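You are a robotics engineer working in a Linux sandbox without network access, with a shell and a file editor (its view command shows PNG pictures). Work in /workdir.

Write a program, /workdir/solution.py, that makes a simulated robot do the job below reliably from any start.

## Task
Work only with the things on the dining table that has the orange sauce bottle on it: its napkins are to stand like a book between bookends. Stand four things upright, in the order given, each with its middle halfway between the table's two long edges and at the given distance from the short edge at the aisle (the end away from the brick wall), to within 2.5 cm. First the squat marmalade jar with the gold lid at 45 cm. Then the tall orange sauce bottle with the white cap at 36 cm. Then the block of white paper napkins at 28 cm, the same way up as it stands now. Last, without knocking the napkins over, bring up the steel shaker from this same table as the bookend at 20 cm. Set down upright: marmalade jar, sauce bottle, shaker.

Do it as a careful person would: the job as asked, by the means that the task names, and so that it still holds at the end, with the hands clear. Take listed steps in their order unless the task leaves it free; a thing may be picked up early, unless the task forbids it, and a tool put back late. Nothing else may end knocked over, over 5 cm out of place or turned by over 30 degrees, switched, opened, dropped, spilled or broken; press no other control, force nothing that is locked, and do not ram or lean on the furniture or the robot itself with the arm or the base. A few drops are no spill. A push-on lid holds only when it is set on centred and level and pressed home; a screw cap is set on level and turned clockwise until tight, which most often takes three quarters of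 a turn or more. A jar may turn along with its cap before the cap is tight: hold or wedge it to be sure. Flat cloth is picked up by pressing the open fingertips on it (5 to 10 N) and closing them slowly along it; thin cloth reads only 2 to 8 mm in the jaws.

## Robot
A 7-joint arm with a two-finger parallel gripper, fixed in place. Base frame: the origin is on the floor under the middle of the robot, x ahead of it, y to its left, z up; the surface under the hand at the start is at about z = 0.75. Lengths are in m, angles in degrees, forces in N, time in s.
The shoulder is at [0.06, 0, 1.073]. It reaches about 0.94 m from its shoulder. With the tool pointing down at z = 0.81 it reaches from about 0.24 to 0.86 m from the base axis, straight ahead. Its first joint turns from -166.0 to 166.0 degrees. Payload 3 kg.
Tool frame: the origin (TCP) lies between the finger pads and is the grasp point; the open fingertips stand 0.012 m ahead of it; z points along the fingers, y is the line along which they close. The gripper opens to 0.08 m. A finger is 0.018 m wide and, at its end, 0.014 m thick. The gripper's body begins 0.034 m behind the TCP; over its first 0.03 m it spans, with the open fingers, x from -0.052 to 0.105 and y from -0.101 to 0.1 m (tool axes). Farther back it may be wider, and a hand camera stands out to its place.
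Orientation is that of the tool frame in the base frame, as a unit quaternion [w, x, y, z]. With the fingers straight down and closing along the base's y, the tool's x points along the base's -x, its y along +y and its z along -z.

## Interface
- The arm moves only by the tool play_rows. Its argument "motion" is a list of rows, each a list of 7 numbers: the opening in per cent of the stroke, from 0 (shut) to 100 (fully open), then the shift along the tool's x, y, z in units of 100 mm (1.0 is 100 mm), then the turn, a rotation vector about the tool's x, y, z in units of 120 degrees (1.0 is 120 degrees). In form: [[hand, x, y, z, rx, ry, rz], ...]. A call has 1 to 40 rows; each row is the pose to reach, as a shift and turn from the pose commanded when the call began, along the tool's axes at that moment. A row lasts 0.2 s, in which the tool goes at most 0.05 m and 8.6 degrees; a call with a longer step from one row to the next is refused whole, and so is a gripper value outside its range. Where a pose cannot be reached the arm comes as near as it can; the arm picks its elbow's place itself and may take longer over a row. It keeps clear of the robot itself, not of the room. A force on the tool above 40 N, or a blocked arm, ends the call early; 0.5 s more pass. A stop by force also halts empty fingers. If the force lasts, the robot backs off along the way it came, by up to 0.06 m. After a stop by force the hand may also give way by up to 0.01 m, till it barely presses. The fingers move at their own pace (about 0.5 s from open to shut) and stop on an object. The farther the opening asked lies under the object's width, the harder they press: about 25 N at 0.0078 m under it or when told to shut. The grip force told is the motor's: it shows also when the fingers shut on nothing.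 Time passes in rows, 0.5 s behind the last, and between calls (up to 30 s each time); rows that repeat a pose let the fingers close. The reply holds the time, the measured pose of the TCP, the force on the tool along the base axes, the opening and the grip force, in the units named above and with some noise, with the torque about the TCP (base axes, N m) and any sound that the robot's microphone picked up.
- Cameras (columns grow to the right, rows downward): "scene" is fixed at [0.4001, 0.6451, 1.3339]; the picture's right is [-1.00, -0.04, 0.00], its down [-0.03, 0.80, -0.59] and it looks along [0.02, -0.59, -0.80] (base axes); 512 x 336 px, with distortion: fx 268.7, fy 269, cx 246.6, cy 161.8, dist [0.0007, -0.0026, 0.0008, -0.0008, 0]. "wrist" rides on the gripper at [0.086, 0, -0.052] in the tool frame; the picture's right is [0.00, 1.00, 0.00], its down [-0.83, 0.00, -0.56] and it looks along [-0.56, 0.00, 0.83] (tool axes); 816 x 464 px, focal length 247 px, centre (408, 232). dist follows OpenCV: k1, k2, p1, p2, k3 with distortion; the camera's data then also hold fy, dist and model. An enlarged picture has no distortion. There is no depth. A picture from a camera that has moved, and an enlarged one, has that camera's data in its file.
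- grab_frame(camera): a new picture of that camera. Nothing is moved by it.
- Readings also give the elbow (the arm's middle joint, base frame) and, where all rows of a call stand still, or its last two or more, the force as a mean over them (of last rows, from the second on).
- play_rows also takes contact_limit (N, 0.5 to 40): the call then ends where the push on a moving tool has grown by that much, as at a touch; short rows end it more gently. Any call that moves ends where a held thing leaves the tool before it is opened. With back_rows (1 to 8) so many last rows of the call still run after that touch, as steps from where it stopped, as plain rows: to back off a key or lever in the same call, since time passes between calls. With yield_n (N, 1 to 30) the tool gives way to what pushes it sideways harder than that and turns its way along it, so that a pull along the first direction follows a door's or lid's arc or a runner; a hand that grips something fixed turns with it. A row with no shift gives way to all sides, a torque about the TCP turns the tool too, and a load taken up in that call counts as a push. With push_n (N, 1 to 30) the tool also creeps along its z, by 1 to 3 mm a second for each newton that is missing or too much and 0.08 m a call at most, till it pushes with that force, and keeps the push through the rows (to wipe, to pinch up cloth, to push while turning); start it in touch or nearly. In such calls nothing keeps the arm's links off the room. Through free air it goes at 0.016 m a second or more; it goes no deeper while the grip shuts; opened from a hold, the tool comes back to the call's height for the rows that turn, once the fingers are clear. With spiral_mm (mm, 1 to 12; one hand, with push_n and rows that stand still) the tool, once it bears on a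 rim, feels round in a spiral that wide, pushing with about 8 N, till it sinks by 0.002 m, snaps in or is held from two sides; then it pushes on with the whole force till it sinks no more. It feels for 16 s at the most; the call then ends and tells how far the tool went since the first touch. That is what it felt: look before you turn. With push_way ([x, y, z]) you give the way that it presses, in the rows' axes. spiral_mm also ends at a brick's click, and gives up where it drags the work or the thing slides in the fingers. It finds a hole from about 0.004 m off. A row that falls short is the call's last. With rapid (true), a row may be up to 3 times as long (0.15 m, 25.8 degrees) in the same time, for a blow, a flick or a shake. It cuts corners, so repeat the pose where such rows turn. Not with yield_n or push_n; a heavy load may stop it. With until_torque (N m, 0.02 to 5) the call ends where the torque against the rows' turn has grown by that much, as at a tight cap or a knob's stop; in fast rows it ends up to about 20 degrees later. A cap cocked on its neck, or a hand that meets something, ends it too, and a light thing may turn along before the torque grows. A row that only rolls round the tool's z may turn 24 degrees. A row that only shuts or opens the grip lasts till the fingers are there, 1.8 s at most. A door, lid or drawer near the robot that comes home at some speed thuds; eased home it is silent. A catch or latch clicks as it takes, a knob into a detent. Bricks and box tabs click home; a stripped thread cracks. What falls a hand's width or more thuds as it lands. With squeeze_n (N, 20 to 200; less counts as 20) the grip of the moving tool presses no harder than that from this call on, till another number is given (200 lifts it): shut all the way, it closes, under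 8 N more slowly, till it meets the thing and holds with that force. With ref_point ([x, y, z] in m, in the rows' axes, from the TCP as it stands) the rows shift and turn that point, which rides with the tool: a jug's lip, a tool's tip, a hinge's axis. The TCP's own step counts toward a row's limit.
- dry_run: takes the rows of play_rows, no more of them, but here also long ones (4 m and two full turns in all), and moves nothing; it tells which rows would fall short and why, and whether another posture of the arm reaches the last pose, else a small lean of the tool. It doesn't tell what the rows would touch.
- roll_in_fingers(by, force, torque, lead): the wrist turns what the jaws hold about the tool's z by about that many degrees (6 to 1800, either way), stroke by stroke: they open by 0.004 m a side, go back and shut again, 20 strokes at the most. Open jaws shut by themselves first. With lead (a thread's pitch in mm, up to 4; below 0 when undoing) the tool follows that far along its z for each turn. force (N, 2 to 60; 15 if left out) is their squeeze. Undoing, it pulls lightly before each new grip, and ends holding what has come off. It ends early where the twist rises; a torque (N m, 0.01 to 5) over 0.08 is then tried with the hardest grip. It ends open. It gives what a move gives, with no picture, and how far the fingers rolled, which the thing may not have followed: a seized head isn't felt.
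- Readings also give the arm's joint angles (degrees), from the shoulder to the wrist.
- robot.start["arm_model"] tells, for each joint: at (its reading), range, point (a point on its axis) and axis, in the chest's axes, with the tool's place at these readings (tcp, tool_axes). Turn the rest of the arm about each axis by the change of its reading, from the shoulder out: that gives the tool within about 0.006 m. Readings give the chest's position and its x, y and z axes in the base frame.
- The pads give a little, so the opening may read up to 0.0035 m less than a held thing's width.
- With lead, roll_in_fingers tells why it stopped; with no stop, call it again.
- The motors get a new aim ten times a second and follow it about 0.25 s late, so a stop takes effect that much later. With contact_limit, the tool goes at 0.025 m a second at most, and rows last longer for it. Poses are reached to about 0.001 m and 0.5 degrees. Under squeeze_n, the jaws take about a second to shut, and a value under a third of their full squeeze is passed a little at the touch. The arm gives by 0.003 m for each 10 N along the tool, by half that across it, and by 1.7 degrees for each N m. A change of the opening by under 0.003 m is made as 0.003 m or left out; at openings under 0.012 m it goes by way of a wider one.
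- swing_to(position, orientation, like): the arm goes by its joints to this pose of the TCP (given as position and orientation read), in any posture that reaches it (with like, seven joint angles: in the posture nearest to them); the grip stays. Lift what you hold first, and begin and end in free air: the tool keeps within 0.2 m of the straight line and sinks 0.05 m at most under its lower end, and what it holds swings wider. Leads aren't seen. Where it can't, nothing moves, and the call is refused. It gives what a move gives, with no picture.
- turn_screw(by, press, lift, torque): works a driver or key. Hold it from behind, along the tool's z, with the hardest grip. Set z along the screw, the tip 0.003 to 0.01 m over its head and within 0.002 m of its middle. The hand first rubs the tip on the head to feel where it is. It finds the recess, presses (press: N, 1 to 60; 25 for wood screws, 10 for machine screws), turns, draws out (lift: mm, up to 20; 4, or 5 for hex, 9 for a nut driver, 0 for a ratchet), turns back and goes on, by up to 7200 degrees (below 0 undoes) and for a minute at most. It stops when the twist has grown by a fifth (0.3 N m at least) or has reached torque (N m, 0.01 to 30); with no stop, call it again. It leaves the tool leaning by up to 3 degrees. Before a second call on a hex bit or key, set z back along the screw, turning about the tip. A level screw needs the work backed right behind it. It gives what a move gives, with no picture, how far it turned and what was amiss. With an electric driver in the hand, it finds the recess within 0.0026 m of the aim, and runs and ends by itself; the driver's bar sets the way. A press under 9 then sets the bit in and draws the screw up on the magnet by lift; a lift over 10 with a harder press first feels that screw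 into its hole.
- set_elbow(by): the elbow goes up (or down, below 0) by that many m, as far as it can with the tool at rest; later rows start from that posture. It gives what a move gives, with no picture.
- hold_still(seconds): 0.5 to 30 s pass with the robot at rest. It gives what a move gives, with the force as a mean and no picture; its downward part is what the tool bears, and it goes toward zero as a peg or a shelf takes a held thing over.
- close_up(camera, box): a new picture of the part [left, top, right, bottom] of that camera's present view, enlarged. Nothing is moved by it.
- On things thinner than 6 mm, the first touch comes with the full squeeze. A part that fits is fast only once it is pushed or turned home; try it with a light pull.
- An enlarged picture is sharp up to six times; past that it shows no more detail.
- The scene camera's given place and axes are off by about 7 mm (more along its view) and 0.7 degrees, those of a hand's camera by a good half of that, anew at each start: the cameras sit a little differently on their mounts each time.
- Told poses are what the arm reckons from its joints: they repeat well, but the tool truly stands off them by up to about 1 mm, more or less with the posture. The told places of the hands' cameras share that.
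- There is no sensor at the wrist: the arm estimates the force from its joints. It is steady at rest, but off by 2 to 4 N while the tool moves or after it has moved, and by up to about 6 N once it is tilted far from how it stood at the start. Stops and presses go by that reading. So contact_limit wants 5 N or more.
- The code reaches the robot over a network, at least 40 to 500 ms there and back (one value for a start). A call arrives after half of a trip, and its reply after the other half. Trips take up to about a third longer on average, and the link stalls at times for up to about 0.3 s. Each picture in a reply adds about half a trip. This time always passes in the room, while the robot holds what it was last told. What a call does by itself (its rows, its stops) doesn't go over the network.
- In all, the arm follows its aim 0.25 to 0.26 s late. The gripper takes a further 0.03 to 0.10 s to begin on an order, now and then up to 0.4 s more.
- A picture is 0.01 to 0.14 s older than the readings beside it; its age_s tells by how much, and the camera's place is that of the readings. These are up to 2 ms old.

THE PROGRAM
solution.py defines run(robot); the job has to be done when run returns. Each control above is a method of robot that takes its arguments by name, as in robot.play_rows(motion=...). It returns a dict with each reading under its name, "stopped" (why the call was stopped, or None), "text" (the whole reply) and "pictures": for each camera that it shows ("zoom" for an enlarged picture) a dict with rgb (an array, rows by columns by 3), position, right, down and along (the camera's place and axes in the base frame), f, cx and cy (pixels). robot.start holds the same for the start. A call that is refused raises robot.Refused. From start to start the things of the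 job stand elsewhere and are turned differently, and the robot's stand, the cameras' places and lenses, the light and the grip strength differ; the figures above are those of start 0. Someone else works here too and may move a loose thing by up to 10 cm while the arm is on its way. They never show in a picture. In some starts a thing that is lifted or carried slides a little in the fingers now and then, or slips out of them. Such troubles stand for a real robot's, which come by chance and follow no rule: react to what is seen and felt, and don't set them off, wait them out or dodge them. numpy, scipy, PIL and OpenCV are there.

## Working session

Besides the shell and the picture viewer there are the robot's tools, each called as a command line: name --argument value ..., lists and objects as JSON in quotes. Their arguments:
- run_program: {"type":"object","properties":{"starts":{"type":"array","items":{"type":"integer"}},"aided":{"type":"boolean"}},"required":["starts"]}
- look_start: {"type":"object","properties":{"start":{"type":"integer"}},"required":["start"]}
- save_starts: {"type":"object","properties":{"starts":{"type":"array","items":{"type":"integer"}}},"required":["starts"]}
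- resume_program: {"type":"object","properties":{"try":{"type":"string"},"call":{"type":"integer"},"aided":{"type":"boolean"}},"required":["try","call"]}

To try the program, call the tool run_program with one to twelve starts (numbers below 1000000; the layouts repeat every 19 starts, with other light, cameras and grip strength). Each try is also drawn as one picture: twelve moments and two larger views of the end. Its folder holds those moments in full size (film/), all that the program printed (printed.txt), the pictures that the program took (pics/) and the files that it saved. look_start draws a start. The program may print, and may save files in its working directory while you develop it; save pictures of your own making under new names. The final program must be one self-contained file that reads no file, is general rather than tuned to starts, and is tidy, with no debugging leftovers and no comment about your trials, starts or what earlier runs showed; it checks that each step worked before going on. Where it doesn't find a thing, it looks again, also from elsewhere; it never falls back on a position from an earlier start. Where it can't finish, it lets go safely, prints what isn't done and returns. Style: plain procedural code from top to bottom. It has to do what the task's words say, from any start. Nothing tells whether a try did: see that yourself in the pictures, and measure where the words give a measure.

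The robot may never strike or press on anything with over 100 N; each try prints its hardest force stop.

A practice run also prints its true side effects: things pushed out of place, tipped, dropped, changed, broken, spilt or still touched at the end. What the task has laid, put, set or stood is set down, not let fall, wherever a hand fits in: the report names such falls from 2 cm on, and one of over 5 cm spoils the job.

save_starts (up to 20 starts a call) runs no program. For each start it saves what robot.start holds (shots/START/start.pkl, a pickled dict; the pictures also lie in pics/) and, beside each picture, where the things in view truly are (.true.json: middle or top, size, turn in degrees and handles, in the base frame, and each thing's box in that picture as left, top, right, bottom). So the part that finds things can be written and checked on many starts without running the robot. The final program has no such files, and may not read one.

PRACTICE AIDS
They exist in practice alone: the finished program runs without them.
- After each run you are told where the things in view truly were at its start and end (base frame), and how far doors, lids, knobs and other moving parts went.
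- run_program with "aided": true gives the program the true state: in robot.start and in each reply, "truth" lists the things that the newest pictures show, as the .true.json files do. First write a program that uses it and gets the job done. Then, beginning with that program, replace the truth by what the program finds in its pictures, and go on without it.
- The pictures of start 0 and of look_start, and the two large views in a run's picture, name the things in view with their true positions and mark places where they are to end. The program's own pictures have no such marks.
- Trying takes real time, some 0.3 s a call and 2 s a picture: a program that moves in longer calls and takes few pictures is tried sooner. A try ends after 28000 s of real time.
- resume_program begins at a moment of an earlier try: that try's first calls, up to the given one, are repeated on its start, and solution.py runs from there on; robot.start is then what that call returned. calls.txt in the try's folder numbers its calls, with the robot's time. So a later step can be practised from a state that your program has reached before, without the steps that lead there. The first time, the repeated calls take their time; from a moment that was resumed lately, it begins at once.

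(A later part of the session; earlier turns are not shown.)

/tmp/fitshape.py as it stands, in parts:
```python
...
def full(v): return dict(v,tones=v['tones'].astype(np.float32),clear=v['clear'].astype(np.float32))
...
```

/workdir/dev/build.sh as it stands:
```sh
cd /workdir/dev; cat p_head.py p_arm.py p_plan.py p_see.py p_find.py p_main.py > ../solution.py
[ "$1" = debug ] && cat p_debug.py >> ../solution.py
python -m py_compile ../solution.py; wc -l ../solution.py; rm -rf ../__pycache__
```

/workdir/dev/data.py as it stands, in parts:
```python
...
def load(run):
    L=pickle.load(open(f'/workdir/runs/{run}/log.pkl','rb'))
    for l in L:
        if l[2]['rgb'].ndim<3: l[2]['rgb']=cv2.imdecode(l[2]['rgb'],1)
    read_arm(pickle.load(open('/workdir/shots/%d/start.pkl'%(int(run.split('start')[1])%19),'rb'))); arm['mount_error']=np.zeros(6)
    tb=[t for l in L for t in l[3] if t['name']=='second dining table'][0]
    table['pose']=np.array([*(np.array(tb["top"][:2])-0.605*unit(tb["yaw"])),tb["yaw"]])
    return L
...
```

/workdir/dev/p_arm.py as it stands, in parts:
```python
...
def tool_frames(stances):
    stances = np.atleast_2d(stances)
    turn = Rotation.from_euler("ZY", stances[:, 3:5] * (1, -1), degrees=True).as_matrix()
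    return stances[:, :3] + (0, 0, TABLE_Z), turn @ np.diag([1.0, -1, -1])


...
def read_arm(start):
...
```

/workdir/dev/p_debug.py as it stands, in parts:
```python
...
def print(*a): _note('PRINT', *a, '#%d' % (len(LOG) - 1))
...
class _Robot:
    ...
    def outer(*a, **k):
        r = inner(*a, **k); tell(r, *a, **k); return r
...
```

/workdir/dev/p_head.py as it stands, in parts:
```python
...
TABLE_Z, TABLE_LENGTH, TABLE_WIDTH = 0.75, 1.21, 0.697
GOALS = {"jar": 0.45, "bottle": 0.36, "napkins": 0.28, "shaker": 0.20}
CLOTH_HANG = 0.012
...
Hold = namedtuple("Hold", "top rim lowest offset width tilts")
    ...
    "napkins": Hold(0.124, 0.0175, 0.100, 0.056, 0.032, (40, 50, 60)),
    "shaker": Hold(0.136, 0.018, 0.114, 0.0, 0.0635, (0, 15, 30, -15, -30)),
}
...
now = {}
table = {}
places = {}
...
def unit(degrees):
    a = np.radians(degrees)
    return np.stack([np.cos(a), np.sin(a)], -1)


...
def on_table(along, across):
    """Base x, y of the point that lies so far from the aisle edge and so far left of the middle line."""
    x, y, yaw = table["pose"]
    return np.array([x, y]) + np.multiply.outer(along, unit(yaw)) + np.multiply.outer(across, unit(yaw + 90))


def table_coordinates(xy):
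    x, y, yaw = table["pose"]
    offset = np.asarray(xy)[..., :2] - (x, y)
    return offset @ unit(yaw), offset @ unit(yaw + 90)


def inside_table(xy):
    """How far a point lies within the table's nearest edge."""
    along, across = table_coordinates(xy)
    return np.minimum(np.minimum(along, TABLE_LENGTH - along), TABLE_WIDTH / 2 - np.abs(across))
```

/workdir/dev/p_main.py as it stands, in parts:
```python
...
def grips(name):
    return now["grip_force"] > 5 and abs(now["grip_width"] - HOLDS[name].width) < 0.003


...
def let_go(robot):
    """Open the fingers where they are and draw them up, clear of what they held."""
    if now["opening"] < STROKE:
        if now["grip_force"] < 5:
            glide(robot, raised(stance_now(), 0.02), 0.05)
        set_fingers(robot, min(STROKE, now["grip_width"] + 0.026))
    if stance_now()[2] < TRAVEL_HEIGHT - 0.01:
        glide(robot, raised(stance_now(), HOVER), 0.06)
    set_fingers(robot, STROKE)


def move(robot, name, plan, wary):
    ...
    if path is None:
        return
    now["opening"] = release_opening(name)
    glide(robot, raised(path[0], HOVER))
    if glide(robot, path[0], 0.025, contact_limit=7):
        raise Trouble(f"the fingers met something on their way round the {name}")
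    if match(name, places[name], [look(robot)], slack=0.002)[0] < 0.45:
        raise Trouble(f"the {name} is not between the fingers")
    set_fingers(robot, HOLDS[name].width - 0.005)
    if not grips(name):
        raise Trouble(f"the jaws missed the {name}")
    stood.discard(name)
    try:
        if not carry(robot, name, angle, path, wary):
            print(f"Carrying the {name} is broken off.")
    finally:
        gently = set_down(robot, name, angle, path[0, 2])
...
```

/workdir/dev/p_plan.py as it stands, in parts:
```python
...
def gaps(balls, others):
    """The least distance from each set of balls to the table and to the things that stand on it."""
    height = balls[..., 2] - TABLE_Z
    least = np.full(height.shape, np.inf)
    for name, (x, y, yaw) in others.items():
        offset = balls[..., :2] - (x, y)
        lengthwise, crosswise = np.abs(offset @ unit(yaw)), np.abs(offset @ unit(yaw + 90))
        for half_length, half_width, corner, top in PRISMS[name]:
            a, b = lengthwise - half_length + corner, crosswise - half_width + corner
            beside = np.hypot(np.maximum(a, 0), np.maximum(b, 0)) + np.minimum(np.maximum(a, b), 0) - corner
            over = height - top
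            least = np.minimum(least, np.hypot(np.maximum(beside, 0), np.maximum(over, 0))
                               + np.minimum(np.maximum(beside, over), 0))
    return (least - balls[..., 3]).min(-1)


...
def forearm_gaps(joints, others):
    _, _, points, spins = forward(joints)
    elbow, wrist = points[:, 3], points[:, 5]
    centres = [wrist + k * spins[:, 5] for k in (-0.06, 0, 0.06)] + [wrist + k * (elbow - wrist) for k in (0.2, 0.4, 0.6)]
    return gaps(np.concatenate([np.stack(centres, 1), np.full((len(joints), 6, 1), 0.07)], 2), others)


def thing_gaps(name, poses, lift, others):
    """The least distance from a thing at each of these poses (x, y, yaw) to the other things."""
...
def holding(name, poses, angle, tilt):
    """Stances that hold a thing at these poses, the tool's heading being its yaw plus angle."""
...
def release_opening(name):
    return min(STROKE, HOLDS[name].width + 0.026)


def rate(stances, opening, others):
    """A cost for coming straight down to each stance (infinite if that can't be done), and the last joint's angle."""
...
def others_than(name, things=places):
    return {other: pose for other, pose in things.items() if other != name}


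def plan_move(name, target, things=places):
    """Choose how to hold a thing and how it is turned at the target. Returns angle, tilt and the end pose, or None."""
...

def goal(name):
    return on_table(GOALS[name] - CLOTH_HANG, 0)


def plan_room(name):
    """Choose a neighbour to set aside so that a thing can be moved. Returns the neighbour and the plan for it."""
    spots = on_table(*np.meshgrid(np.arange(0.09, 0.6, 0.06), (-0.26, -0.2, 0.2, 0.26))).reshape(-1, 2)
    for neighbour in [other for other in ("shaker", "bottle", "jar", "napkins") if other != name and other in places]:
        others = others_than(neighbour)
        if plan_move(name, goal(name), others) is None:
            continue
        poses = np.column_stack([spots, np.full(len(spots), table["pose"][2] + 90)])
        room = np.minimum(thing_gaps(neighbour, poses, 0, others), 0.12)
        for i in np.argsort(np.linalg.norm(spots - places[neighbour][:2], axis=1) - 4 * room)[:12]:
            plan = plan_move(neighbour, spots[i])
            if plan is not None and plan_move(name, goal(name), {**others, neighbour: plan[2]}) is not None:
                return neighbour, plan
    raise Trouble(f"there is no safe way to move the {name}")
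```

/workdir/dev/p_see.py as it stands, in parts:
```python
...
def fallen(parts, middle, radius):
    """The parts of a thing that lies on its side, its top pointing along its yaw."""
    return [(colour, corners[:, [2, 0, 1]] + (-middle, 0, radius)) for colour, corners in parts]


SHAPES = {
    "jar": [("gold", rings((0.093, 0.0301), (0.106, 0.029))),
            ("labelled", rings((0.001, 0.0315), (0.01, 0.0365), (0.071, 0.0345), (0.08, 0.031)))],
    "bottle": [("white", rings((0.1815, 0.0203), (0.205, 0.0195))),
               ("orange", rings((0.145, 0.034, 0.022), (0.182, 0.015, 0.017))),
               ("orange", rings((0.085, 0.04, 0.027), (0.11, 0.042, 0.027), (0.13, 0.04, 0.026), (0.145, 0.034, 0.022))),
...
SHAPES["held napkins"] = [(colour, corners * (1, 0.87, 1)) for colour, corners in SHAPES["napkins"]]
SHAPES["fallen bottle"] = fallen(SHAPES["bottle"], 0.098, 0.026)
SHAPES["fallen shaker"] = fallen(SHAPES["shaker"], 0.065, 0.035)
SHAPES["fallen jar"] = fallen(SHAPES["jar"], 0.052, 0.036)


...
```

```bash
cd /workdir && python dev/summ.py 010 | cut -c1-200; grep -n "MOVE shaker" -A28 runs/010_start52/out.txt | head -70
```

```text
45 L7 j +8 -1 t0/0 b +8 -0 t0/1 n +6 -1 t0/1 s +8 -1 t0/1  T265 M4 
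46 L8 j +7 -1 t0/1 b +7 +0 t0/0 n +7 -1 t0/1 s +7 +0 t0/1  T293 M5 
47 L9 j +7 -0 t0/0 b +6 -1 t0/0 n +6 -2 t0/1 s +8 +1 t0/1  T245 M5 shift:s68
48 L10 j +8 -1 t0/0 b +6 -1 t0/0 n +6 -1 t0/1 s +6 +1 t0/1  T252 M5 shift:s89
49 L11 j +6 +1 t0/0 b +7 -1 t0/0 n +6 -0 t0/0 s +7 -0 t0/0  T282 M5 n:31/0
50 L12 j +8 -2 t0/0 b +8 +0 t0/1 n +6 +1 t0/0 s +8 +1 t0/1  T273 M5 j:out
51 L13 j +7 -1 t0/1 b +9 -1 t0/0 n +9 -0 t0/0 s +7 -0 t0/0  T248 M4 
52 L14 j +7 -1 t0/0 b +7 -1 t0/0 n +6 -2 t0/0 s+69+184 t93/93  T563 M7 shift:s68 s:out [the shaker is not where it was. #60] [the shaker has fallen over. #70] [the shaker has fallen over. #73] [the sh
53 L15 j +7 +1 t0/1 b+10 +0 t0/1 n +7 +3 t0/0 s +6 +0 t0/1  T251 M5 s:out
54 L16 j +6 -0 t0/1 b +5 +1 t0/1 n +6 -0 t0/0 s +7 -0 t0/1  T280 M4 
55 L17 j +6 -0 t0/1 b +4 -0 t0/1 n +4 -2 t0/0 s +4 -1 t0/1  T349 M7 b:2/0 b:30/1
56 L18 j +7 -2 t0/1 b +8 -1 t0/0 n +6 +1 t0/0 s +7 -3 t0/1  T299 M4 
36:  129 MOVE shaker hd 360 tilt 0 [0.109 0.24 ] -> [0.09 0.26]
37-  138   obs 33 c77 shaker shift 0 err [-0. -1.] [0.108 0.241]
38-  141   obs 34 c79 shaker shift 1 err [-1. -0.] [0.109 0.241]
39-  150    clr 36 shaker sag -1 lift -0 w 63.2 g 21 [-0.9, -0.6, 1.3] | true foot 0 tilt 0 off [0. 0.]
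40-  153    clr 37 shaker sag 0 lift 30 w 63.2 g 21 [-0.8, -1.7, -1.6] | true foot 30 tilt 1 off [0. 0.]
41-  154    clr 38 shaker sag 0 lift 30 w 63.2 g 20 [-0.3, -1.2, -1.4] | true foot 30 tilt 1 off [0. 1.]
42-  156   call 90 STOP stopped in row 18: the force on the tool changed by as much  [-0.3, 0.1, -2.5] h 0.114 w 0.0632
43-  166   obs 39 c94 shaker shift 1 err [-1. -1.] [0.09  0.259]
44-  166 MOVE napkins hd 270 tilt 40 [0.211 0.105] -> [0.268 0.   ]
45-  172   obs 40 c97 napkins shift 1 err [-0. -0.] [0.212 0.105]
46-  175   obs 41 c99 napkins shift 0 err [-1.  0.] [0.212 0.106]
47-  184    clr 43 napkins sag 3 lift 0 w 32.5 g 20 [-0.6, -1.9, 3.2] | true foot 0 tilt 0 off [-0. -1.]
48-  186    clr 44 napkins sag 4 lift 29 w 32.5 g 19 [0.0, -1.3, 0.5] | true foot 29 tilt 0 off [ 1. -0.]
49-  188    clr 45 napkins sag 3 lift 30 w 32.5 g 20 [-0.7, -0.8, 1.0] | true foot 30 tilt 0 off [ 1. -0.]
50-  191    clr 46 napkins sag 4 lift 30 w 32.5 g 20 [-0.9, -1.9, 0.2] | true foot 30 tilt 0 off [ 1. -1.]
51-  193    clr 47 napkins sag 4 lift 30 w 32.5 g 20 [-0.6, -1.6, 1.4] | true foot 29 tilt 0 off [-0. -1.]
52-  195    clr 48 napkins sag 4 lift 30 w 32.5 g 19 [-0.5, -0.8, -0.3] | true foot 30 tilt 0 off [ 0. -1.]
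53-  197   call 116 STOP stopped in row 17: the force on the tool changed by as much  [-1.0, -1.3, 3.3] h 0.102 w 0.0325
54-  206   obs 49 c120 napkins shift 1 err [-1. -0.] [ 0.268 -0.001]
55:  206 MOVE shaker hd 180 tilt 0 [0.09  0.259] -> [ 0.188 -0.   ]
56-  214   obs 50 c123 shaker shift 1 err [-1.  0.] [0.09 0.26]
57-  217   obs 51 c125 shaker shift 68 err [-0. -0.] [0.067 0.196]
58:  217 MOVE shaker hd 180 tilt 0 [0.067 0.196] -> [ 0.188 -0.   ]
59-  222   obs 52 c128 shaker shift 0 err [ 0. -0.] [0.067 0.196]
60-  225   obs 53 c130 shaker shift 1 err [-0. -0.] [0.067 0.197]
61-  233    clr 55 shaker sag 1 lift 0 w 62.9 g 21 [-0.6, -0.1, 0.7] | true foot 0 tilt 0 off [0. 0.]
62-  236    clr 56 shaker sag 0 lift 29 w 62.9 g 21 [-1.4, -0.2, -2.3] | true foot 29 tilt 0 off [0. 1.]
63-  238    clr 57 shaker sag 1 lift 31 w 62.9 g 21 [-2.2, -0.1, -0.9] | true foot 30 tilt 0 off [-0. -1.]
64-  240    clr 58 shaker sag 1 lift 29 w 62.9 g 21 [-1.4, -0.6, -0.4] | true foot 29 tilt 0 off [ 0. -1.]
65-  242    clr 59 shaker sag 0 lift 30 w 62.7 g 21 [-0.7, 0.9, -0.7] | true foot 30 tilt 0 off [1. 1.]
66-  242   call 144 STOP stopped in row 7: the held thing left the tool; the commande [-1.2, -0.7, 1.4] h 0.144 w 0.0572
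67-  245 PRINT Carrying the shaker is broken off. #59
68-  252   near 60 shaker 0.42 err [-16. -56.]
69-  252 PRINT Looking again: the shaker is not where it was. #60
70-  268   search jar 0.80 err [ 1. -1.]
71-  268   search bottle 0.77 err [ 1. -2.]
72-  268   search napkins 0.85 err [ 0. -0.]
73-  268   search shaker 0.40 err [ 43. 260.]
74-  268   search fallen shaker 0.86 
75-  268   fruit (array([0.495, 0.25 ]), 'err [-2. 11.]') table [ 0.3419  0.1696 45.113 ] mount [-0.4  2.4  3.2 -3.3 -3.3  4.6]
76-  268 MOVE napkins hd 64 tilt 50 [ 0.29  -0.005] -> [0.268 0.   ]
77-  292   obs 64 c160 napkins shift 1 err [-1. -0.] [ 0.289 -0.004]
78-  295   obs 65 c162 napkins shift 2 err [-1.  1.] [ 0.29  -0.003]
79-  304    clr 67 napkins sag 1 lift -0 w 32.5 g 20 [0.0, -0.7, 1.9] | true foot 0 tilt 0 off [ 1. -0.]
80-  307    clr 68 napkins sag 1 lift 30 w 32.5 g 19 [0.4, -0.7, -1.2] | true foot 30 tilt 0 off [1. 0.]
81-  309    clr 69 napkins sag 1 lift 30 w 32.5 g 20 [-0.2, -1.5, -1.4] | true foot 30 tilt 0 off [ 0. -0.]
82-  310   call 173 STOP stopped in row 18: the force on the tool changed by as much  [-0.3, 0.8, 0.5] h 0.101 w 0.0325
83-  320   obs 70 c177 napkins shift 0 err [-0.  0.] [ 0.268 -0.001]
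84-  320 PRINT Looking again: the shaker has fallen over. #70
85-  336   search jar 0.80 err [ 1. -2.]
86-  336   search bottle 0.80 err [ 1. -2.]
```

View /workdir/runs/010_start52/film.png

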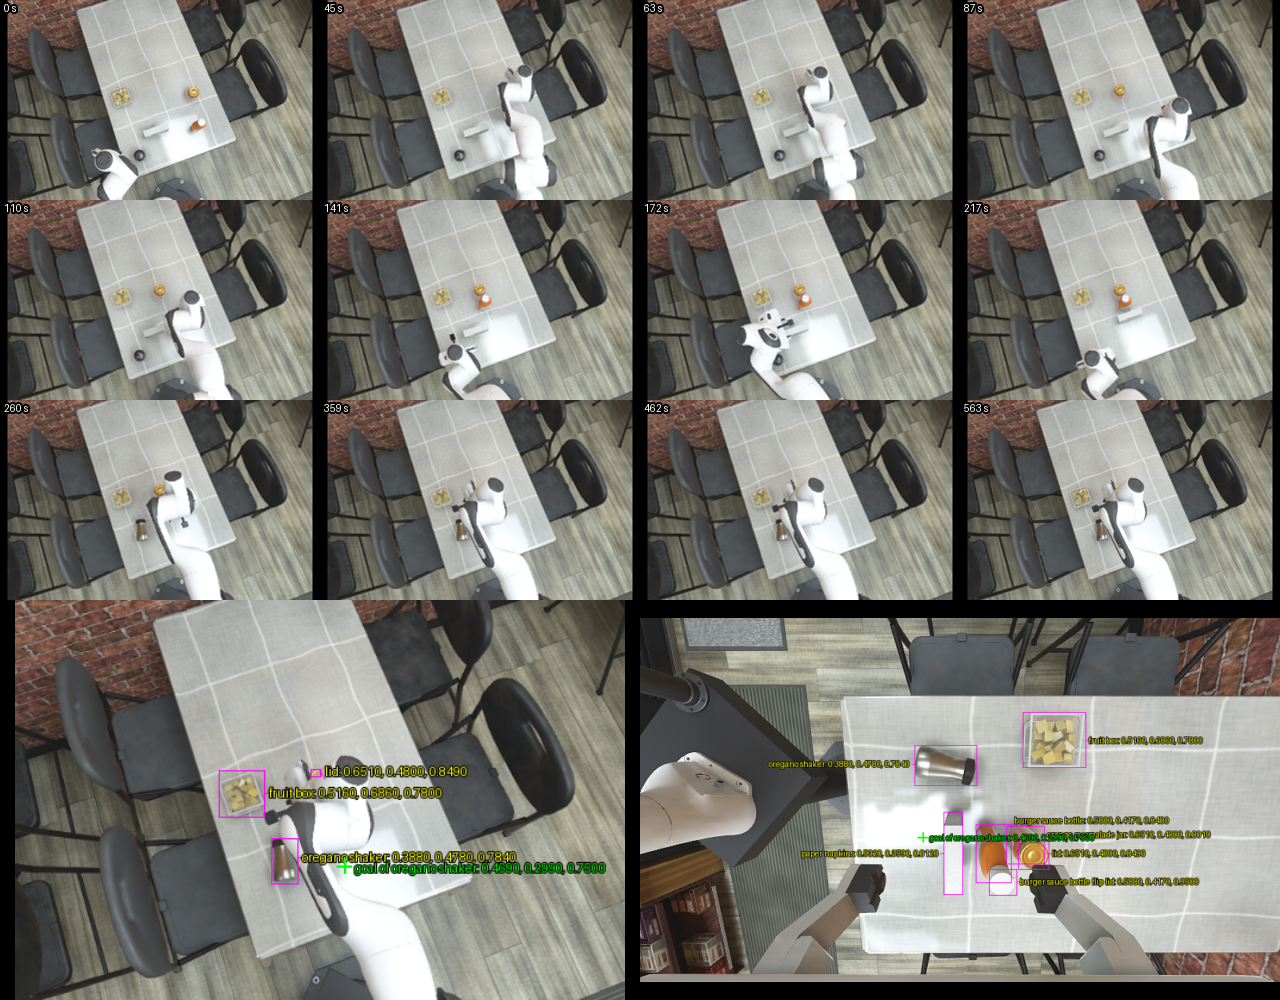

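```bash
cd /workdir && sed -n 140,152p runs/010_start52/calls.txt | cut -c1-260; cat > solution.py <<'E'
def run(robot):
    print(robot.start["text"][:900]); print(list(robot.start["pictures"]))
    for k in range(3):
        r = robot.grab_frame(camera="wrist" if k != 1 else "scene")
        print(r["time"], [(t["name"], t["centre"], t["tilt"]) for t in r["truth"] if "shaker" in t["name"] or "napkin" in t["name"]])
        robot.hold_still(seconds=0.5)
E
```

```text
140 240.3 s play_rows
141 240.3 s grab_frame
142 242.4 s play_rows
143 242.5 s grab_frame
144 244.9 s play_rows
145 246.9 s play_rows
146 248.2 s play_rows
147 250.8 s play_rows
148 251.9 s play_rows
149 252.0 s grab_frame
150 254.8 s play_rows
151 255.9 s play_rows
152 257.7 s play_rows
```

resume_program --try "010_start52" --call 144 --aided true

```text
start 52: the program crashed; ended at 245 s after 1 calls; force stops 0; side effects: shaker tipped; picture: runs/011_start52/film.png
truly, at the start (base frame, m): orange marmalade jar middle [0.726, 0.288, 0.801], turned 53.0 degrees; second dining table top [0.771, 0.601, 0.75], turned 45.0 degrees; burger sauce bottle middle [0.55, 0.182, 0.848], turned 135.0 degrees; paper napkins middle [0.417, 0.394, 0.812], turned 135.0 degrees; oregano shaker middle [0.248, 0.417, 0.815], turned 45.0 degrees
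truly, at the end (base frame, m): orange marmalade jar middle [0.651, 0.48, 0.801], turned 52.0 degrees; second dining table top [0.771, 0.601, 0.75], turned 45.0 degrees; burger sauce bottle middle [0.588, 0.417, 0.848], turned 137.0 degrees; paper napkins middle [0.55, 0.372, 0.812], turned 109.0 degrees; oregano shaker middle [0.429, 0.42, 0.785], turned -54.0 degrees; burger sauce bottle flip lid middle [0.588, 0.417, 0.95], turned to -0.0 degrees (shut 0.0, open 150.0); lid middle [0.651, 0.48, 0.849], turned 52.0 degrees; fruit box middle [0.516, 0.686, 0.78], turned 45.0 degrees
truly, parts that move: burger sauce bottle flip lid turns from 0 (shut) to 150 (open) degrees: -0 at the start, -0 to -0 on the way, -0 at the end
time: 244.9
position: [0.3572, 0.3298, 0.8942]
orientation: [0.004, -0.379, 0.926, 0.002]
contact_force: [-1.2, -0.7, 1.4]
wrist_torque: [0.16, -0.28, 0.03]
grip_width: 0.0572
grip_force: 0.2
joint angles: [50.3, 0.8, -2.3, 148.4, 0.2, 30.4, 3.3]
elbow: [0.1181, 0.0648, 1.388]
joints allow a turn about the tool's z of: [110.0, -210.0]
chest position: [0.0001, -0.0001, 1.0731]
chest axes: [[1.0, 0.0, 0.0], [0.0, 1.0, 0.0], [0.0, 0.0, 1.0]]
stopped in row 7: the held thing left the tool; the commanded pose is now the measured one
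[]
Traceback (most recent call last):
  File "solution.py", line 5, in run
    print(r["time"], [(t["name"], t["centre"], t["tilt"]) for t in r["truth"] if "shaker" in t["name"] or "napkin" in t["name"]])
          ~^^^^^^^^
KeyError: 'time'
```

```bash
cd /workdir && for d in runs/00[789]_* runs/010_*; do grep -H -A4 "left the tool\|STOP.*w 0.0[0-9]*$" $d/out.txt | grep -B2 -A2 "broken off" | grep "STOP\|obs\|near" | sed 's/runs.//; s/.out.txt//; s/stopped in row//; s/: the .*\[/ [/' | cut -c1-130; done; grep -h " clr .*lift -\?[01] " runs/0{08,09,10}_*/out.txt | awk '{print $4,$10,$12}' | sort | awk '{n[$1]++; if(!($1 in lo)||$2<lo[$1])lo[$1]=$2; if($2>hi[$1])hi[$1]=$2; if(!($1 in gl)||$3<gl[$1])gl[$1]=$3; if($3>gh[$1])gh[$1]=$3} END{for(k in n)print k,n[k],lo[k],hi[k],gl[k],gh[k]}'
```

```text
009_start25:  275   call 173 STOP  6 [-0.4, -1.3, 1.6] h 0.144 w 0.0580
009_start25-  284   obs 74 c178 shaker shift 8 err [-1. -1.] [0.152 0.089]
009_start34:   66   call 23 STOP  4 [0.6, -0.5, -0.1] h 0.130 w 0.0558
009_start34-   75   obs 12 c28 jar shift 4 err [-1.  1.] [ 0.424 -0.013]
009_start34:  248   call 134 STOP  11 [-1.7, -1.6, 1.5] h 0.143 w 0.0584
009_start34-  259   obs 55 c139 shaker shift 9 err [-0. -1.] [0.043 0.205]
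009_start37:   69   call 29 STOP  5 [0.0, -2.3, 2.7] h 0.128 w 0.0550
009_start37-   78   obs 15 c34 jar shift 10 err [ 3. -1.] [ 0.333 -0.064]
010_start50:   67   call 27 STOP  6 [1.3, 0.4, 0.6] h 0.127 w 0.0552
010_start50-   77   obs 14 c32 jar shift 1 err [ 1. -1.] [ 0.466 -0.086]
010_start52:  242   call 144 STOP  7 [-1.2, -0.7, 1.4] h 0.144 w 0.0572
010_start52-  252   near 60 shaker 0.42 err [-16. -56.]
010_start53:  189   call 114 STOP  6 [-1.7, 1.4, -0.9] h 0.144 w 0.0583
010_start53-  198   obs 49 c119 shaker shift 14 err [-0.  0.] [0.125 0.144]
010_start55:  113   call 53 STOP  4 [2.1, 0.8, 1.4] h 0.211 w 0.0380
010_start55:  115   call 54 STOP  4 [0.0, 2.2, 2.8] h 0.211 w 0.0380
jar 28 59.8 61.3 16 26
c43 1 40.3 40.3 16 16
c25 1 60.1 60.1 22 22
c71 1 32.5 32.5 16 16
c17 10 60.1 61.1 16 26
c110 1 63.5 63.5 16 16
c81 2 31.9 33.0 13 20
c45 2 40.1 40.3 20 24
c55 1 40.3 40.3 22 22
c130 1 63.0 63.0 20 20
c103 2 63.2 63.3 22 25
c83 4 31.5 32.5 19 22
c47 2 39.9 40.3 18 24
c131 1 63.2 63.2 18 18
c113 1 63.3 63.3 23 23
c93 1 31.7 31.7 24 24
c57 1 40.2 40.2 20 20
c132 1 63.1 63.1 25 25
c114 1 63.5 63.5 25 25
c105 1 63.2 63.2 19 19
c49 2 40.0 40.1 21 23
c115 3 63.2 63.3 18 22
c77 1 31.7 31.7 23 23
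c59 1 39.6 39.6 27 27
c87 1 31.6 31.6 25 25
c162 1 63.1 63.1 24 24
c117 1 63.3 63.3 22 22
c88 1 32.4 32.4 21 21
c79 1 32.2 32.2 24 24
c109 1 63.5 63.5 25 25
shaker 31 62.6 63.7 16 25
napkins 27 31.4 33.1 13 25
c41 1 40.3 40.3 24 24
c23 1 60.2 60.2 22 22
bottle 26 39.4 40.4 16 26
```

```bash
cd /workdir && sed -i 's/set_fingers(robot, HOLDS\[name\].width - 0.005)/set_fingers(robot, HOLDS[name].width - 0.0025)/' dev/p_main.py && sh dev/build.sh debug
```

```text
985 ../solution.py
```

run_program --starts '[25,34,52,53]' --aided true

```text
start 25: the program ran to its end; ended at 251 s after 155 calls; force stops 0; side effects: none; picture: runs/012_start25/film.png
truly, at the start (base frame, m): orange marmalade jar middle [0.623, 0.337, 0.801], turned 22.0 degrees; second dining table top [0.7, 0.672, 0.75], turned 45.0 degrees; burger sauce bottle middle [0.372, 0.256, 0.848], turned 135.0 degrees; paper napkins middle [0.435, 0.374, 0.812], turned 135.0 degrees; oregano shaker middle [0.177, 0.488, 0.815], turned 45.0 degrees; burger sauce bottle flip lid middle [0.372, 0.256, 0.95], turned to -0.0 degrees (shut 0.0, open 150.0); fruit box middle [0.446, 0.757, 0.78], turned 45.0 degrees
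truly, at the end (base frame, m): orange marmalade jar middle [0.579, 0.552, 0.801], turned 21.0 degrees; second dining table top [0.7, 0.672, 0.75], turned 45.0 degrees; burger sauce bottle middle [0.516, 0.486, 0.848], turned 138.0 degrees; paper napkins middle [0.46, 0.43, 0.812], turned 135.0 degrees; oregano shaker middle [0.4, 0.377, 0.815], turned 45.0 degrees; burger sauce bottle flip lid middle [0.516, 0.486, 0.95], turned to -0.0 degrees (shut 0.0, open 150.0); lid middle [0.579, 0.552, 0.849], turned 21.0 degrees; fruit box middle [0.446, 0.757, 0.78], turned 45.0 degrees
truly, parts that move: burger sauce bottle flip lid turns from 0 (shut) to 150 (open) degrees: -0 at the start, -0 to -0 on the way, -0 at the end

start 34: the program ran to its end; ended at 337 s after 194 calls; force stops 0; side effects: none; picture: runs/012_start34/film.png
truly, at the start (base frame, m): orange marmalade jar middle [0.646, 0.446, 0.801], turned -33.0 degrees; second dining table top [0.771, 0.601, 0.75], turned 45.0 degrees; burger sauce bottle middle [0.417, 0.236, 0.848], turned 135.0 degrees; paper napkins middle [0.421, 0.37, 0.812], turned 135.0 degrees; oregano shaker middle [0.247, 0.417, 0.815], turned 45.0 degrees; burger sauce bottle flip lid middle [0.417, 0.236, 0.95], turned to -0.0 degrees (shut 0.0, open 150.0)
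truly, at the end (base frame, m): orange marmalade jar middle [0.65, 0.481, 0.801], turned -32.0 degrees; second dining table top [0.771, 0.601, 0.75], turned 45.0 degrees; burger sauce bottle middle [0.586, 0.417, 0.848], turned 137.0 degrees; paper napkins middle [0.529, 0.36, 0.812], turned 135.0 degrees; oregano shaker middle [0.474, 0.305, 0.815], turned 45.0 degrees; burger sauce bottle flip lid middle [0.586, 0.417, 0.95], turned to -0.0 degrees (shut 0.0, open 150.0); lid middle [0.65, 0.481, 0.849], turned -32.0 degrees; fruit box middle [0.516, 0.686, 0.78], turned 45.0 degrees
truly, parts that move: burger sauce bottle flip lid turns from 0 (shut) to 150 (open) degrees: -0 at the start, -0 to -0 on the way, -0 at the end

start 52: the program ran to its end; ended at 588 s after 251 calls; force stops 0; side effects: shaker tipped; shaker was dropped, not set down; picture: runs/012_start52/film.png
truly, at the start (base frame, m): orange marmalade jar middle [0.726, 0.288, 0.801], turned 53.0 degrees; second dining table top [0.771, 0.601, 0.75], turned 45.0 degrees; burger sauce bottle middle [0.55, 0.182, 0.848], turned 135.0 degrees; paper napkins middle [0.417, 0.394, 0.812], turned 135.0 degrees; oregano shaker middle [0.248, 0.417, 0.815], turned 45.0 degrees
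truly, at the end (base frame, m): orange marmalade jar middle [0.652, 0.479, 0.801], turned 53.0 degrees; second dining table top [0.771, 0.601, 0.75], turned 45.0 degrees; burger sauce bottle middle [0.588, 0.415, 0.848], turned 134.0 degrees; paper napkins middle [0.531, 0.36, 0.812], turned 134.0 degrees; oregano shaker middle [0.383, 0.426, 0.784], turned -9.0 degrees; burger sauce bottle flip lid middle [0.588, 0.416, 0.95], turned to -0.0 degrees (shut 0.0, open 150.0); lid middle [0.652, 0.479, 0.849], turned 53.0 degrees; fruit box middle [0.516, 0.686, 0.78], turned 45.0 degrees
truly, parts that move: burger sauce bottle flip lid turns from 0 (shut) to 150 (open) degrees: -0 at the start, -0 to -0 on the way, -0 at the end

start 53: the program ran to its end; ended at 224 s after 138 calls; force stops 0; side effects: none; picture: runs/012_start53/film.png
truly, at the start (base frame, m): orange marmalade jar middle [0.646, 0.446, 0.801], turned -33.0 degrees; second dining table top [0.771, 0.601, 0.75], turned 45.0 degrees; burger sauce bottle middle [0.417, 0.236, 0.848], turned 135.0 degrees; paper napkins middle [0.421, 0.37, 0.812], turned 135.0 degrees; oregano shaker middle [0.247, 0.417, 0.815], turned 45.0 degrees
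truly, at the end (base frame, m): orange marmalade jar middle [0.65, 0.48, 0.801], turned -33.0 degrees; second dining table top [0.771, 0.601, 0.75], turned 45.0 degrees; burger sauce bottle middle [0.587, 0.417, 0.848], turned 132.0 degrees; paper napkins middle [0.53, 0.362, 0.812], turned 135.0 degrees; oregano shaker middle [0.476, 0.304, 0.815], turned 45.0 degrees; burger sauce bottle flip lid middle [0.587, 0.418, 0.95], turned to -0.0 degrees (shut 0.0, open 150.0); lid middle [0.65, 0.48, 0.849], turned -33.0 degrees; fruit box middle [0.516, 0.686, 0.78], turned 45.0 degrees
truly, parts that move: burger sauce bottle flip lid turns from 0 (shut) to 150 (open) degrees: -0 at the start, -0 to -0 on the way, -0 at the end
```

```bash
cd /workdir && python dev/summ.py 012 | cut -c1-200; for s in 25 34 52 53; do echo == $s; grep "clr.*lift -\?[01] " runs/012_start$s/out.txt | awk '{printf "%s w%s g%s; ", $4,$10,$12}'; echo; grep -B3 -A3 "broken off" runs/012_start$s/out.txt | cut -c1-150; done
```

```text
25 L6 j +7 +1 t0/0 b +5 -1 t0/1 n +6 -1 t0/1 s +6 +4 t0/2  T251 M4 
34 L15 j +7 +1 t0/1 b +6 +1 t0/1 n +5 +1 t0/2 s +8 +1 t0/1  T337 M7 b:1/0 n:31/0 n:31/2
52 L14 j +7 -2 t0/1 b +6 -2 t0/0 n +6 -1 t0/0 s+29+151 t93/93  T588 M7 j:out s:1/0 [the shaker is not where it was. #69] [the shaker has fallen over. #79] [the shaker has fallen over. #82] [the shaker
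53 L15 j +6 -0 t0/1 b +7 +0 t0/1 n +7 +1 t0/0 s +8 -1 t0/1  T223 M4 
== 25
jar w61.0 g18; bottle w40.0 g18; napkins w33.5 g13; shaker w63.6 g18; 
== 34
jar w61.1 g20; bottle w40.3 g19; bottle w39.6 g19; napkins w32.3 g15; napkins w32.3 g15; napkins w32.3 g16; shaker w63.4 g18; 
  102    clr 20 bottle sag 1 lift 30 w 39.6 g 18 [-0.7, -0.2, -5.0] | true foot 29 tilt 0 off [1. 1.]
  105    clr 21 bottle sag 2 lift 30 w 39.6 g 18 [-0.8, -0.8, -5.1] | true foot 29 tilt 0 off [-0. -0.]
  105   call 49 STOP stopped in row 6: the force on the tool changed by as much a [0.1, 0.3, -0.7] h 0.212 w 0.0393
  107 PRINT Carrying the bottle is broken off. #21
  107   call 50 STOP stopped in row 4: the force on the tool changed by as much a [0.2, 0.8, 0.2] h 0.212 w 0.0393
  109    clr 22 bottle sag 36 lift 31 w 39.3 g 18 [0.2, 0.8, 0.2] | true foot 0 tilt 1 off [-5. -3.]
  115   obs 23 c55 bottle shift 7 err [-1.  1.] [ 0.194 -0.074]
--
  186    clr 41 napkins sag 2 lift 30 w 32.3 g 16 [-2.2, 0.0, -0.9] | true foot 28 tilt 1 off [ 0. -1.]
  188    clr 42 napkins sag 1 lift 29 w 32.3 g 15 [-0.1, 0.9, -0.7] | true foot 28 tilt 0 off [ 1. -0.]
  191    clr 43 napkins sag 30 lift 31 w 32.0 g 16 [-1.0, -1.1, 2.1] | true foot 0 tilt 0 off [ 12. -12.]
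  191 PRINT Carrying the napkins is broken off. #43
  191   call 104 STOP stopped in row 4: the force on the tool changed by as much a [-1.3, -1.0, 2.3] h 0.132 w 0.0320
  192    clr 44 napkins sag 30 lift 31 w 32.0 g 15 [-1.3, -1.0, 2.3] | true foot 0 tilt 0 off [ 12. -12.]
  199   obs 45 c109 napkins shift 18 err [0. 0.] [0.201 0.001]
--
  219    clr 50 napkins sag 1 lift 29 w 32.3 g 15 [-0.8, -2.6, -1.8] | true foot 28 tilt 0 off [ 0. -0.]
  222    clr 51 napkins sag 1 lift 30 w 32.3 g 15 [-0.8, -0.3, -0.5] | true foot 29 tilt 0 off [-0. -0.]
  224    clr 52 napkins sag 31 lift 31 w 32.0 g 15 [-1.4, -2.1, 4.2] | true foot 0 tilt 2 off [  8. -12.]
  224 PRINT Carrying the napkins is broken off. #52
  224   call 126 STOP stopped in row 4: the force on the tool changed by as much a [-0.9, -2.1, 1.5] h 0.132 w 0.0320
  226    clr 53 napkins sag 30 lift 31 w 32.0 g 15 [-0.9, -2.1, 1.5] | true foot 0 tilt 2 off [  8. -11.]
  232   obs 54 c131 napkins shift 14 err [ 0. -0.] [ 0.248 -0.013]
== 52
jar w60.8 g6; jar w60.8 g6; bottle w39.6 g21; shaker w63.2 g20; napkins w33.4 g12; shaker w63.7 g6; napkins w33.5 g12; 
   60    clr 11 jar sag 2 lift 30 w 60.8 g 6 [-1.4, -0.2, -4.1] | true foot 29 tilt 1 off [-0.  0.]
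   62    clr 12 jar sag 1 lift 30 w 60.8 g 6 [-0.9, -0.6, -5.3] | true foot 29 tilt 0 off [-1. -0.]
   62   call 25 STOP stopped in row 5: the held thing left the tool; the commande [-1.8, -0.4, 0.4] h 0.126 w 0.0569
   63 PRINT Carrying the jar is broken off. #12
   70   obs 13 c30 jar shift 15 err [1. 1.] [ 0.38  -0.134]
   70 MOVE jar hd 105 tilt 0 [ 0.38  -0.134] -> [ 0.438 -0.   ]
   76   obs 14 c33 jar shift 1 err [2. 1.] [ 0.381 -0.135]
--
  279    clr 66 shaker sag 1 lift 29 w 63.7 g 5 [-0.9, -0.5, -1.7] | true foot 29 tilt 0 off [ 1. -0.]
  281    clr 67 shaker sag 1 lift 30 w 63.7 g 6 [-1.3, 0.0, -1.4] | true foot 30 tilt 0 off [1. 0.]
  283    clr 68 shaker sag 1 lift 30 w 63.7 g 6 [-0.9, -1.1, -1.3] | true foot 29 tilt 0 off [1. 0.]
  285 PRINT Carrying the shaker is broken off. #68
  290   near 69 shaker 0.37 err [ -1. -44.]
  290 PRINT Looking again: the shaker is not where it was. #69
  306   search jar 0.80 err [ 0. -1.]
== 53
jar w61.2 g17; bottle w40.3 g20; napkins w32.6 g19; shaker w63.4 g20; 
```

```bash
cd /workdir && python - <<'E'
def sub(f,a,b):
    s=open(f).read(); assert s.count(a)==1,(f,a,s.count(a)); open(f,'w').write(s.replace(a,b))
sub('dev/p_main.py','width - 0.0025','width - 0.005')
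sub('dev/p_main.py','return now["grip_force"] > 5 and','return now["grip_force"] > 2 and')
sub('dev/p_main.py','if now["grip_force"] < 5:','if now["grip_force"] < 2:')
sub('dev/p_head.py','Hold(0.136, 0.018, 0.114,','Hold(0.136, 0.018, 0.108,')
sub('dev/p_head.py','''
arm = {''','''# For a fallen thing: how far its middle lies from its foot, and how high its axis lies.
LYING = {"jar": (0.052, 0.036), "bottle": (0.098, 0.026), "shaker": (0.065, 0.035)}

arm = {''')
sub('dev/p_see.py','''SHAPES["fallen bottle"] = fallen(SHAPES["bottle"], 0.098, 0.026)
SHAPES["fallen shaker"] = fallen(SHAPES["shaker"], 0.065, 0.035)
SHAPES["fallen jar"] = fallen(SHAPES["jar"], 0.052, 0.036)
''','''SHAPES.update({"fallen " + name: fallen(SHAPES[name], *LYING[name]) for name in LYING})
''')
sub('dev/p_plan.py','to the table and to the things that stand on it.','to the things on the table.')
sub('dev/p_plan.py','''    return gaps(np.concatenate([np.stack(centres, 1), np.full((len(joints), 6, 1), 0.07)], 2), others)
''','''    balls = np.concatenate([np.stack(centres, 1), np.full((len(joints), 6, 1), 0.07)], 2)
    return np.minimum(gaps(balls, others), (balls[..., 2] - balls[..., 3]).min(1) - TABLE_Z)
''')
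sub('dev/p_plan.py','''def goal(name):
    return on_table(GOALS[name] - CLOTH_HANG, 0)
''','''def righting(name, pose, angle, tilt):
    """Stances that tip a fallen thing upright about the edge of its foot, ending with this angle and tilt."""
    middle, radius = LYING[name]
    height = holding(name, pose, angle, tilt)[0, 2]
    lean = np.linspace(90, 0, 19)
    cos, sin = unit(lean).T
    stances = np.column_stack([pose[:2] + np.outer(height * sin - radius * cos - middle, unit(pose[2])), height * cos + radius * sin,
                               np.full(len(lean), pose[2] + angle), tilt - lean * unit(angle)[0]])
    stances[:, :3] -= 0.005 * tool_frames(stances)[1][:, :, 2]
    return stances


def plan_righting(name, things=places):
    """Choose how to hold a fallen thing so as to stand it up. Returns angle and tilt, or None."""
    best, best_cost = None, np.inf
    for angle, tilt in ((180, -45), (180, -55), (0, 65), (0, 72)):
        stances = righting(name, things["fallen " + name], angle, tilt)
        cost, last_joint = rate(stances, release_opening(name), others_than("fallen " + name, things))
        if cost.mean() < best_cost and np.abs(np.diff(last_joint)).max() < 30:
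            best, best_cost = (angle, tilt), cost.mean()
    return best


def goal(name):
    return on_table(GOALS[name] - CLOTH_HANG, 0)


def plan_step(name, things=places):
    return plan_move(name, goal(name), things) if name in things else plan_righting(name, things)
''')
sub('dev/p_plan.py','if plan_move(name, goal(name), others) is None:','if plan_step(name, others) is None:')
sub('dev/p_plan.py','plan_move(name, goal(name), {**others, neighbour: plan[2]})','plan_step(name, {**others, neighbour: plan[2]})')
E
python - <<'E'
import json,glob
for f in sorted(glob.glob('/workdir/shots/0/pics/*scene.true.json')):
    d=json.load(open(f)); d=d if isinstance(d,list) else list(d.values())[0]
    for t in d: print({k:v for k,v in t.items() if k!='box'})
E
cat > /tmp/t21.py <<'E'
exec(open('/workdir/dev/data.py').read())
rng=np.random.default_rng(0)
from collections import Counter
cnt=Counter()
for k in range(90):
    s=k%19; st=pickle.load(open(f'/workdir/shots/{s}/start.pkl','rb')); read_arm(st)
    tr=json.load(open(glob.glob(f'/workdir/shots/{s}/pics/*scene.true.json')[0])); tr=tr if isinstance(tr,list) else list(tr.values())[0]
    tb=[t for t in tr if t['name']=='second dining table'][0]
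    table['pose']=np.array([*(np.array(tb["top"][:2])-0.608*unit(45)),45])
    name=['shaker','bottle','jar'][k%3]; places.clear(); order=list(GOALS)
    init={'bottle':(0.15,-0.12),'napkins':(0.24,0.11),'shaker':(0.11,0.24)}
    for n in order:
        if n!=name: places[n]=np.array([*(goal(n) if order.index(n)<order.index(name) else on_table(*init[n])),135])
    places['fruit']=np.array([*on_table(0.49,0.24),0])
    while True:
        a,b=np.array(table_coordinates(goal(name))),np.array(init.get(name,(0.4,-0.15))); p=a+(b-a)*rng.uniform(); yaw=rng.uniform(0,360)
        pose=np.array([*(on_table(*p)+0.1*unit(yaw)+rng.normal(0,0.03,2)),yaw])
        if inside_table(pose)>0.05 and thing_gaps('fallen '+name,pose[None],0,places)[0]>0: break
    places['fallen '+name]=pose
    t=time.time(); plan=plan_step(name); res='direct' if plan else ''
    if plan is None:
        try: res='room'; plan=plan_room(name)[0]
        except Trouble: res='none'; plan='free:%s'%(plan_righting(name,{'fallen '+name:pose}),)
    cnt[name,res]+=1
    if res!='direct': print(name,np.round(table_coordinates(pose),2),round((yaw-45)%360),res,plan,'%.1fs'%(time.time()-t),flush=True)
print(cnt)
E
python /tmp/t21.py
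```

```text
Traceback (most recent call last):
  File "<stdin>", line 4, in <module>
TypeError: 'float' object is not iterable
Traceback (most recent call last):
  File "/tmp/t21.py", line 8, in <module>
    tb=[t for t in tr if t['name']=='second dining table'][0]
                   ^^
TypeError: 'float' object is not iterable
```

```bash
cd /workdir && python - <<'E'
import json,glob
d=json.load(open(glob.glob('/workdir/shots/0/pics/*scene.true.json')[0])); print({k:type(v) for k,v in d.items()})
for t in d['things']: print({k:v for k,v in t.items() if k!='box'})
E
sed -i "s/tr=tr if isinstance(tr,list) else list(tr.values())\[0\]/tr=tr['things']/" /tmp/t21.py; python /tmp/t21.py
```

```text
{'time_s': <class 'float'>, 'things': <class 'list'>}
{'name': 'orange marmalade jar', 'centre': [0.744, 0.317, 0.801], 'size': [0.072, 0.072, 0.103], 'yaw': 17.0, 'tilt': 0, 'foot_top_z': [0.75, 0.853]}
{'name': 'second dining table', 'top': [0.806, 0.636, 0.75], 'size': [1.12, 0.6], 'yaw': 45.0}
{'name': 'burger sauce bottle', 'centre': [0.506, 0.315, 0.848], 'size': [0.082, 0.052, 0.195], 'yaw': 135.0, 'tilt': 0, 'foot_top_z': [0.75, 0.945]}
{'name': 'paper napkins', 'centre': [0.472, 0.479, 0.812], 'size': [0.147, 0.037, 0.124], 'yaw': 135.0, 'tilt': 0, 'foot_top_z': [0.75, 0.874]}
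{'name': 'oregano shaker', 'centre': [0.283, 0.452, 0.815], 'size': [0.074, 0.074, 0.13], 'yaw': 45.0, 'tilt': 0, 'foot_top_z': [0.75, 0.88]}
{'name': 'burger sauce bottle flip lid', 'centre': [0.507, 0.316, 0.95], 'handles': [[0.522, 0.331, 0.947]], 'moves': 'turns', 'axis': [0.71, -0.71, 0.0], 'pivot': [0.492, 0.301, 0.947], 'now': -0.0, 'shut_open': [0.0, 150.0]}
jar [ 0.44 -0.16] 292 none free:None 0.6s
shaker [0.16 0.16] 327 room napkins 0.8s
bottle [ 0.12 -0.04] 150 none free:None 0.5s
jar [0.53 0.02] 360 none free:None 0.6s
bottle [ 0.09 -0.08] 189 none free:None 0.5s
jar [ 0.36 -0.07] 215 none free:None 0.6s
shaker [0.21 0.03] 275 none free:(0, 65) 0.6s
bottle [0.31 0.01] 71 room napkins 0.7s
jar [ 0.51 -0.15] 275 none free:None 0.6s
shaker [ 0.14 -0.11] 255 room napkins 1.4s
jar [ 0.33 -0.14] 242 none free:None 0.6s
shaker [0.13 0.04] 197 none free:None 0.6s
bottle [ 0.32 -0.21] 299 none free:None 0.6s
jar [ 0.39 -0.01] 121 none free:None 0.6s
shaker [0.06 0.03] 238 none free:None 0.6s
bottle [ 0.28 -0.16] 291 none free:None 0.6s
jar [ 0.49 -0.18] 303 none free:None 0.6s
shaker [0.19 0.17] 300 room napkins 0.8s
jar [ 0.41 -0.23] 287 none free:None 0.6s
shaker [0.19 0.04] 290 none free:None 0.6s
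bottle [ 0.3  -0.12] 325 none free:None 0.6s
jar [ 0.33 -0.08] 140 none free:None 0.6s
shaker [0.26 0.17] 339 room napkins 0.8s
jar [ 0.41 -0.13] 250 none free:None 0.6s
shaker [0.17 0.13] 101 room napkins 0.8s
bottle [0.12 0.04] 105 room shaker 4.9s
jar [ 0.52 -0.08] 343 none free:None 0.6s
shaker [0.14 0.05] 295 room napkins 0.8s
jar [ 0.38 -0.26] 272 none free:None 0.6s
jar [ 0.33 -0.06] 157 none free:None 0.6s
jar [ 0.42 -0.22] 285 none free:None 0.6s
shaker [ 0.13 -0.12] 268 room napkins 0.8s
bottle [0.15 0.  ] 138 none free:None 0.5s
jar [ 0.57 -0.03] 26 none free:None 0.6s
shaker [0.15 0.29] 21 none free:None 0.6s
jar [ 0.54 -0.21] 338 none free:None 0.6s
shaker [ 0.16 -0.04] 271 room napkins 0.8s
jar [0.41 0.07] 85 none free:(180, -45) 0.6s
shaker [0.18 0.14] 102 room napkins 0.8s
bottle [ 0.23 -0.08] 5 none free:None 0.6s
jar [ 0.34 -0.26] 259 none free:None 0.6s
shaker [ 0.15 -0.  ] 266 room napkins 8.3s
jar [ 0.36 -0.08] 160 none free:None 0.6s
shaker [0.16 0.18] 314 room napkins 0.8s
jar [ 0.34 -0.08] 216 none free:None 0.6s
bottle [ 0.24 -0.02] 206 none free:None 0.6s
jar [0.4  0.03] 86 none free:None 0.6s
shaker [0.1 0.1] 139 none free:(180, -55) 0.5s
jar [ 0.49 -0.16] 319 none free:None 0.5s
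shaker [0.17 0.21] 97 room napkins 0.7s
jar [ 0.34 -0.13] 166 none free:None 0.5s
bottle [ 0.22 -0.11] 225 none free:None 0.5s
jar [0.45 0.07] 82 none free:None 0.5s
bottle [ 0.08 -0.11] 200 none free:None 0.5s
jar [ 0.4  -0.19] 284 none free:None 0.5s
shaker [0.23 0.13] 346 none free:None 0.5s
bottle [ 0.36 -0.13] 293 none free:None 0.5s
jar [ 0.51 -0.12] 312 none free:None 0.5s
shaker [0.09 0.14] 166 none free:None 0.5s
bottle [ 0.06 -0.04] 162 none free:None 0.5s
jar [ 0.44 -0.19] 275 none free:None 0.5s
bottle [ 0.17 -0.04] 148 none free:None 0.5s
jar [0.35 0.02] 180 none free:None 0.5s
shaker [0.07 0.14] 166 none free:None 0.5s
bottle [ 0.31 -0.01] 58 room jar 2.3s
jar [ 0.53 -0.07] 25 none free:None 0.5s
bottle [ 0.17 -0.03] 95 room napkins 0.7s
jar [ 0.51 -0.2 ] 332 none free:None 0.5s
Counter({('jar', 'none'): 30, ('bottle', 'direct'): 13, ('bottle', 'none'): 13, ('shaker', 'room'): 12, ('shaker', 'direct'): 9, ('shaker', 'none'): 9, ('bottle', 'room'): 4})
```

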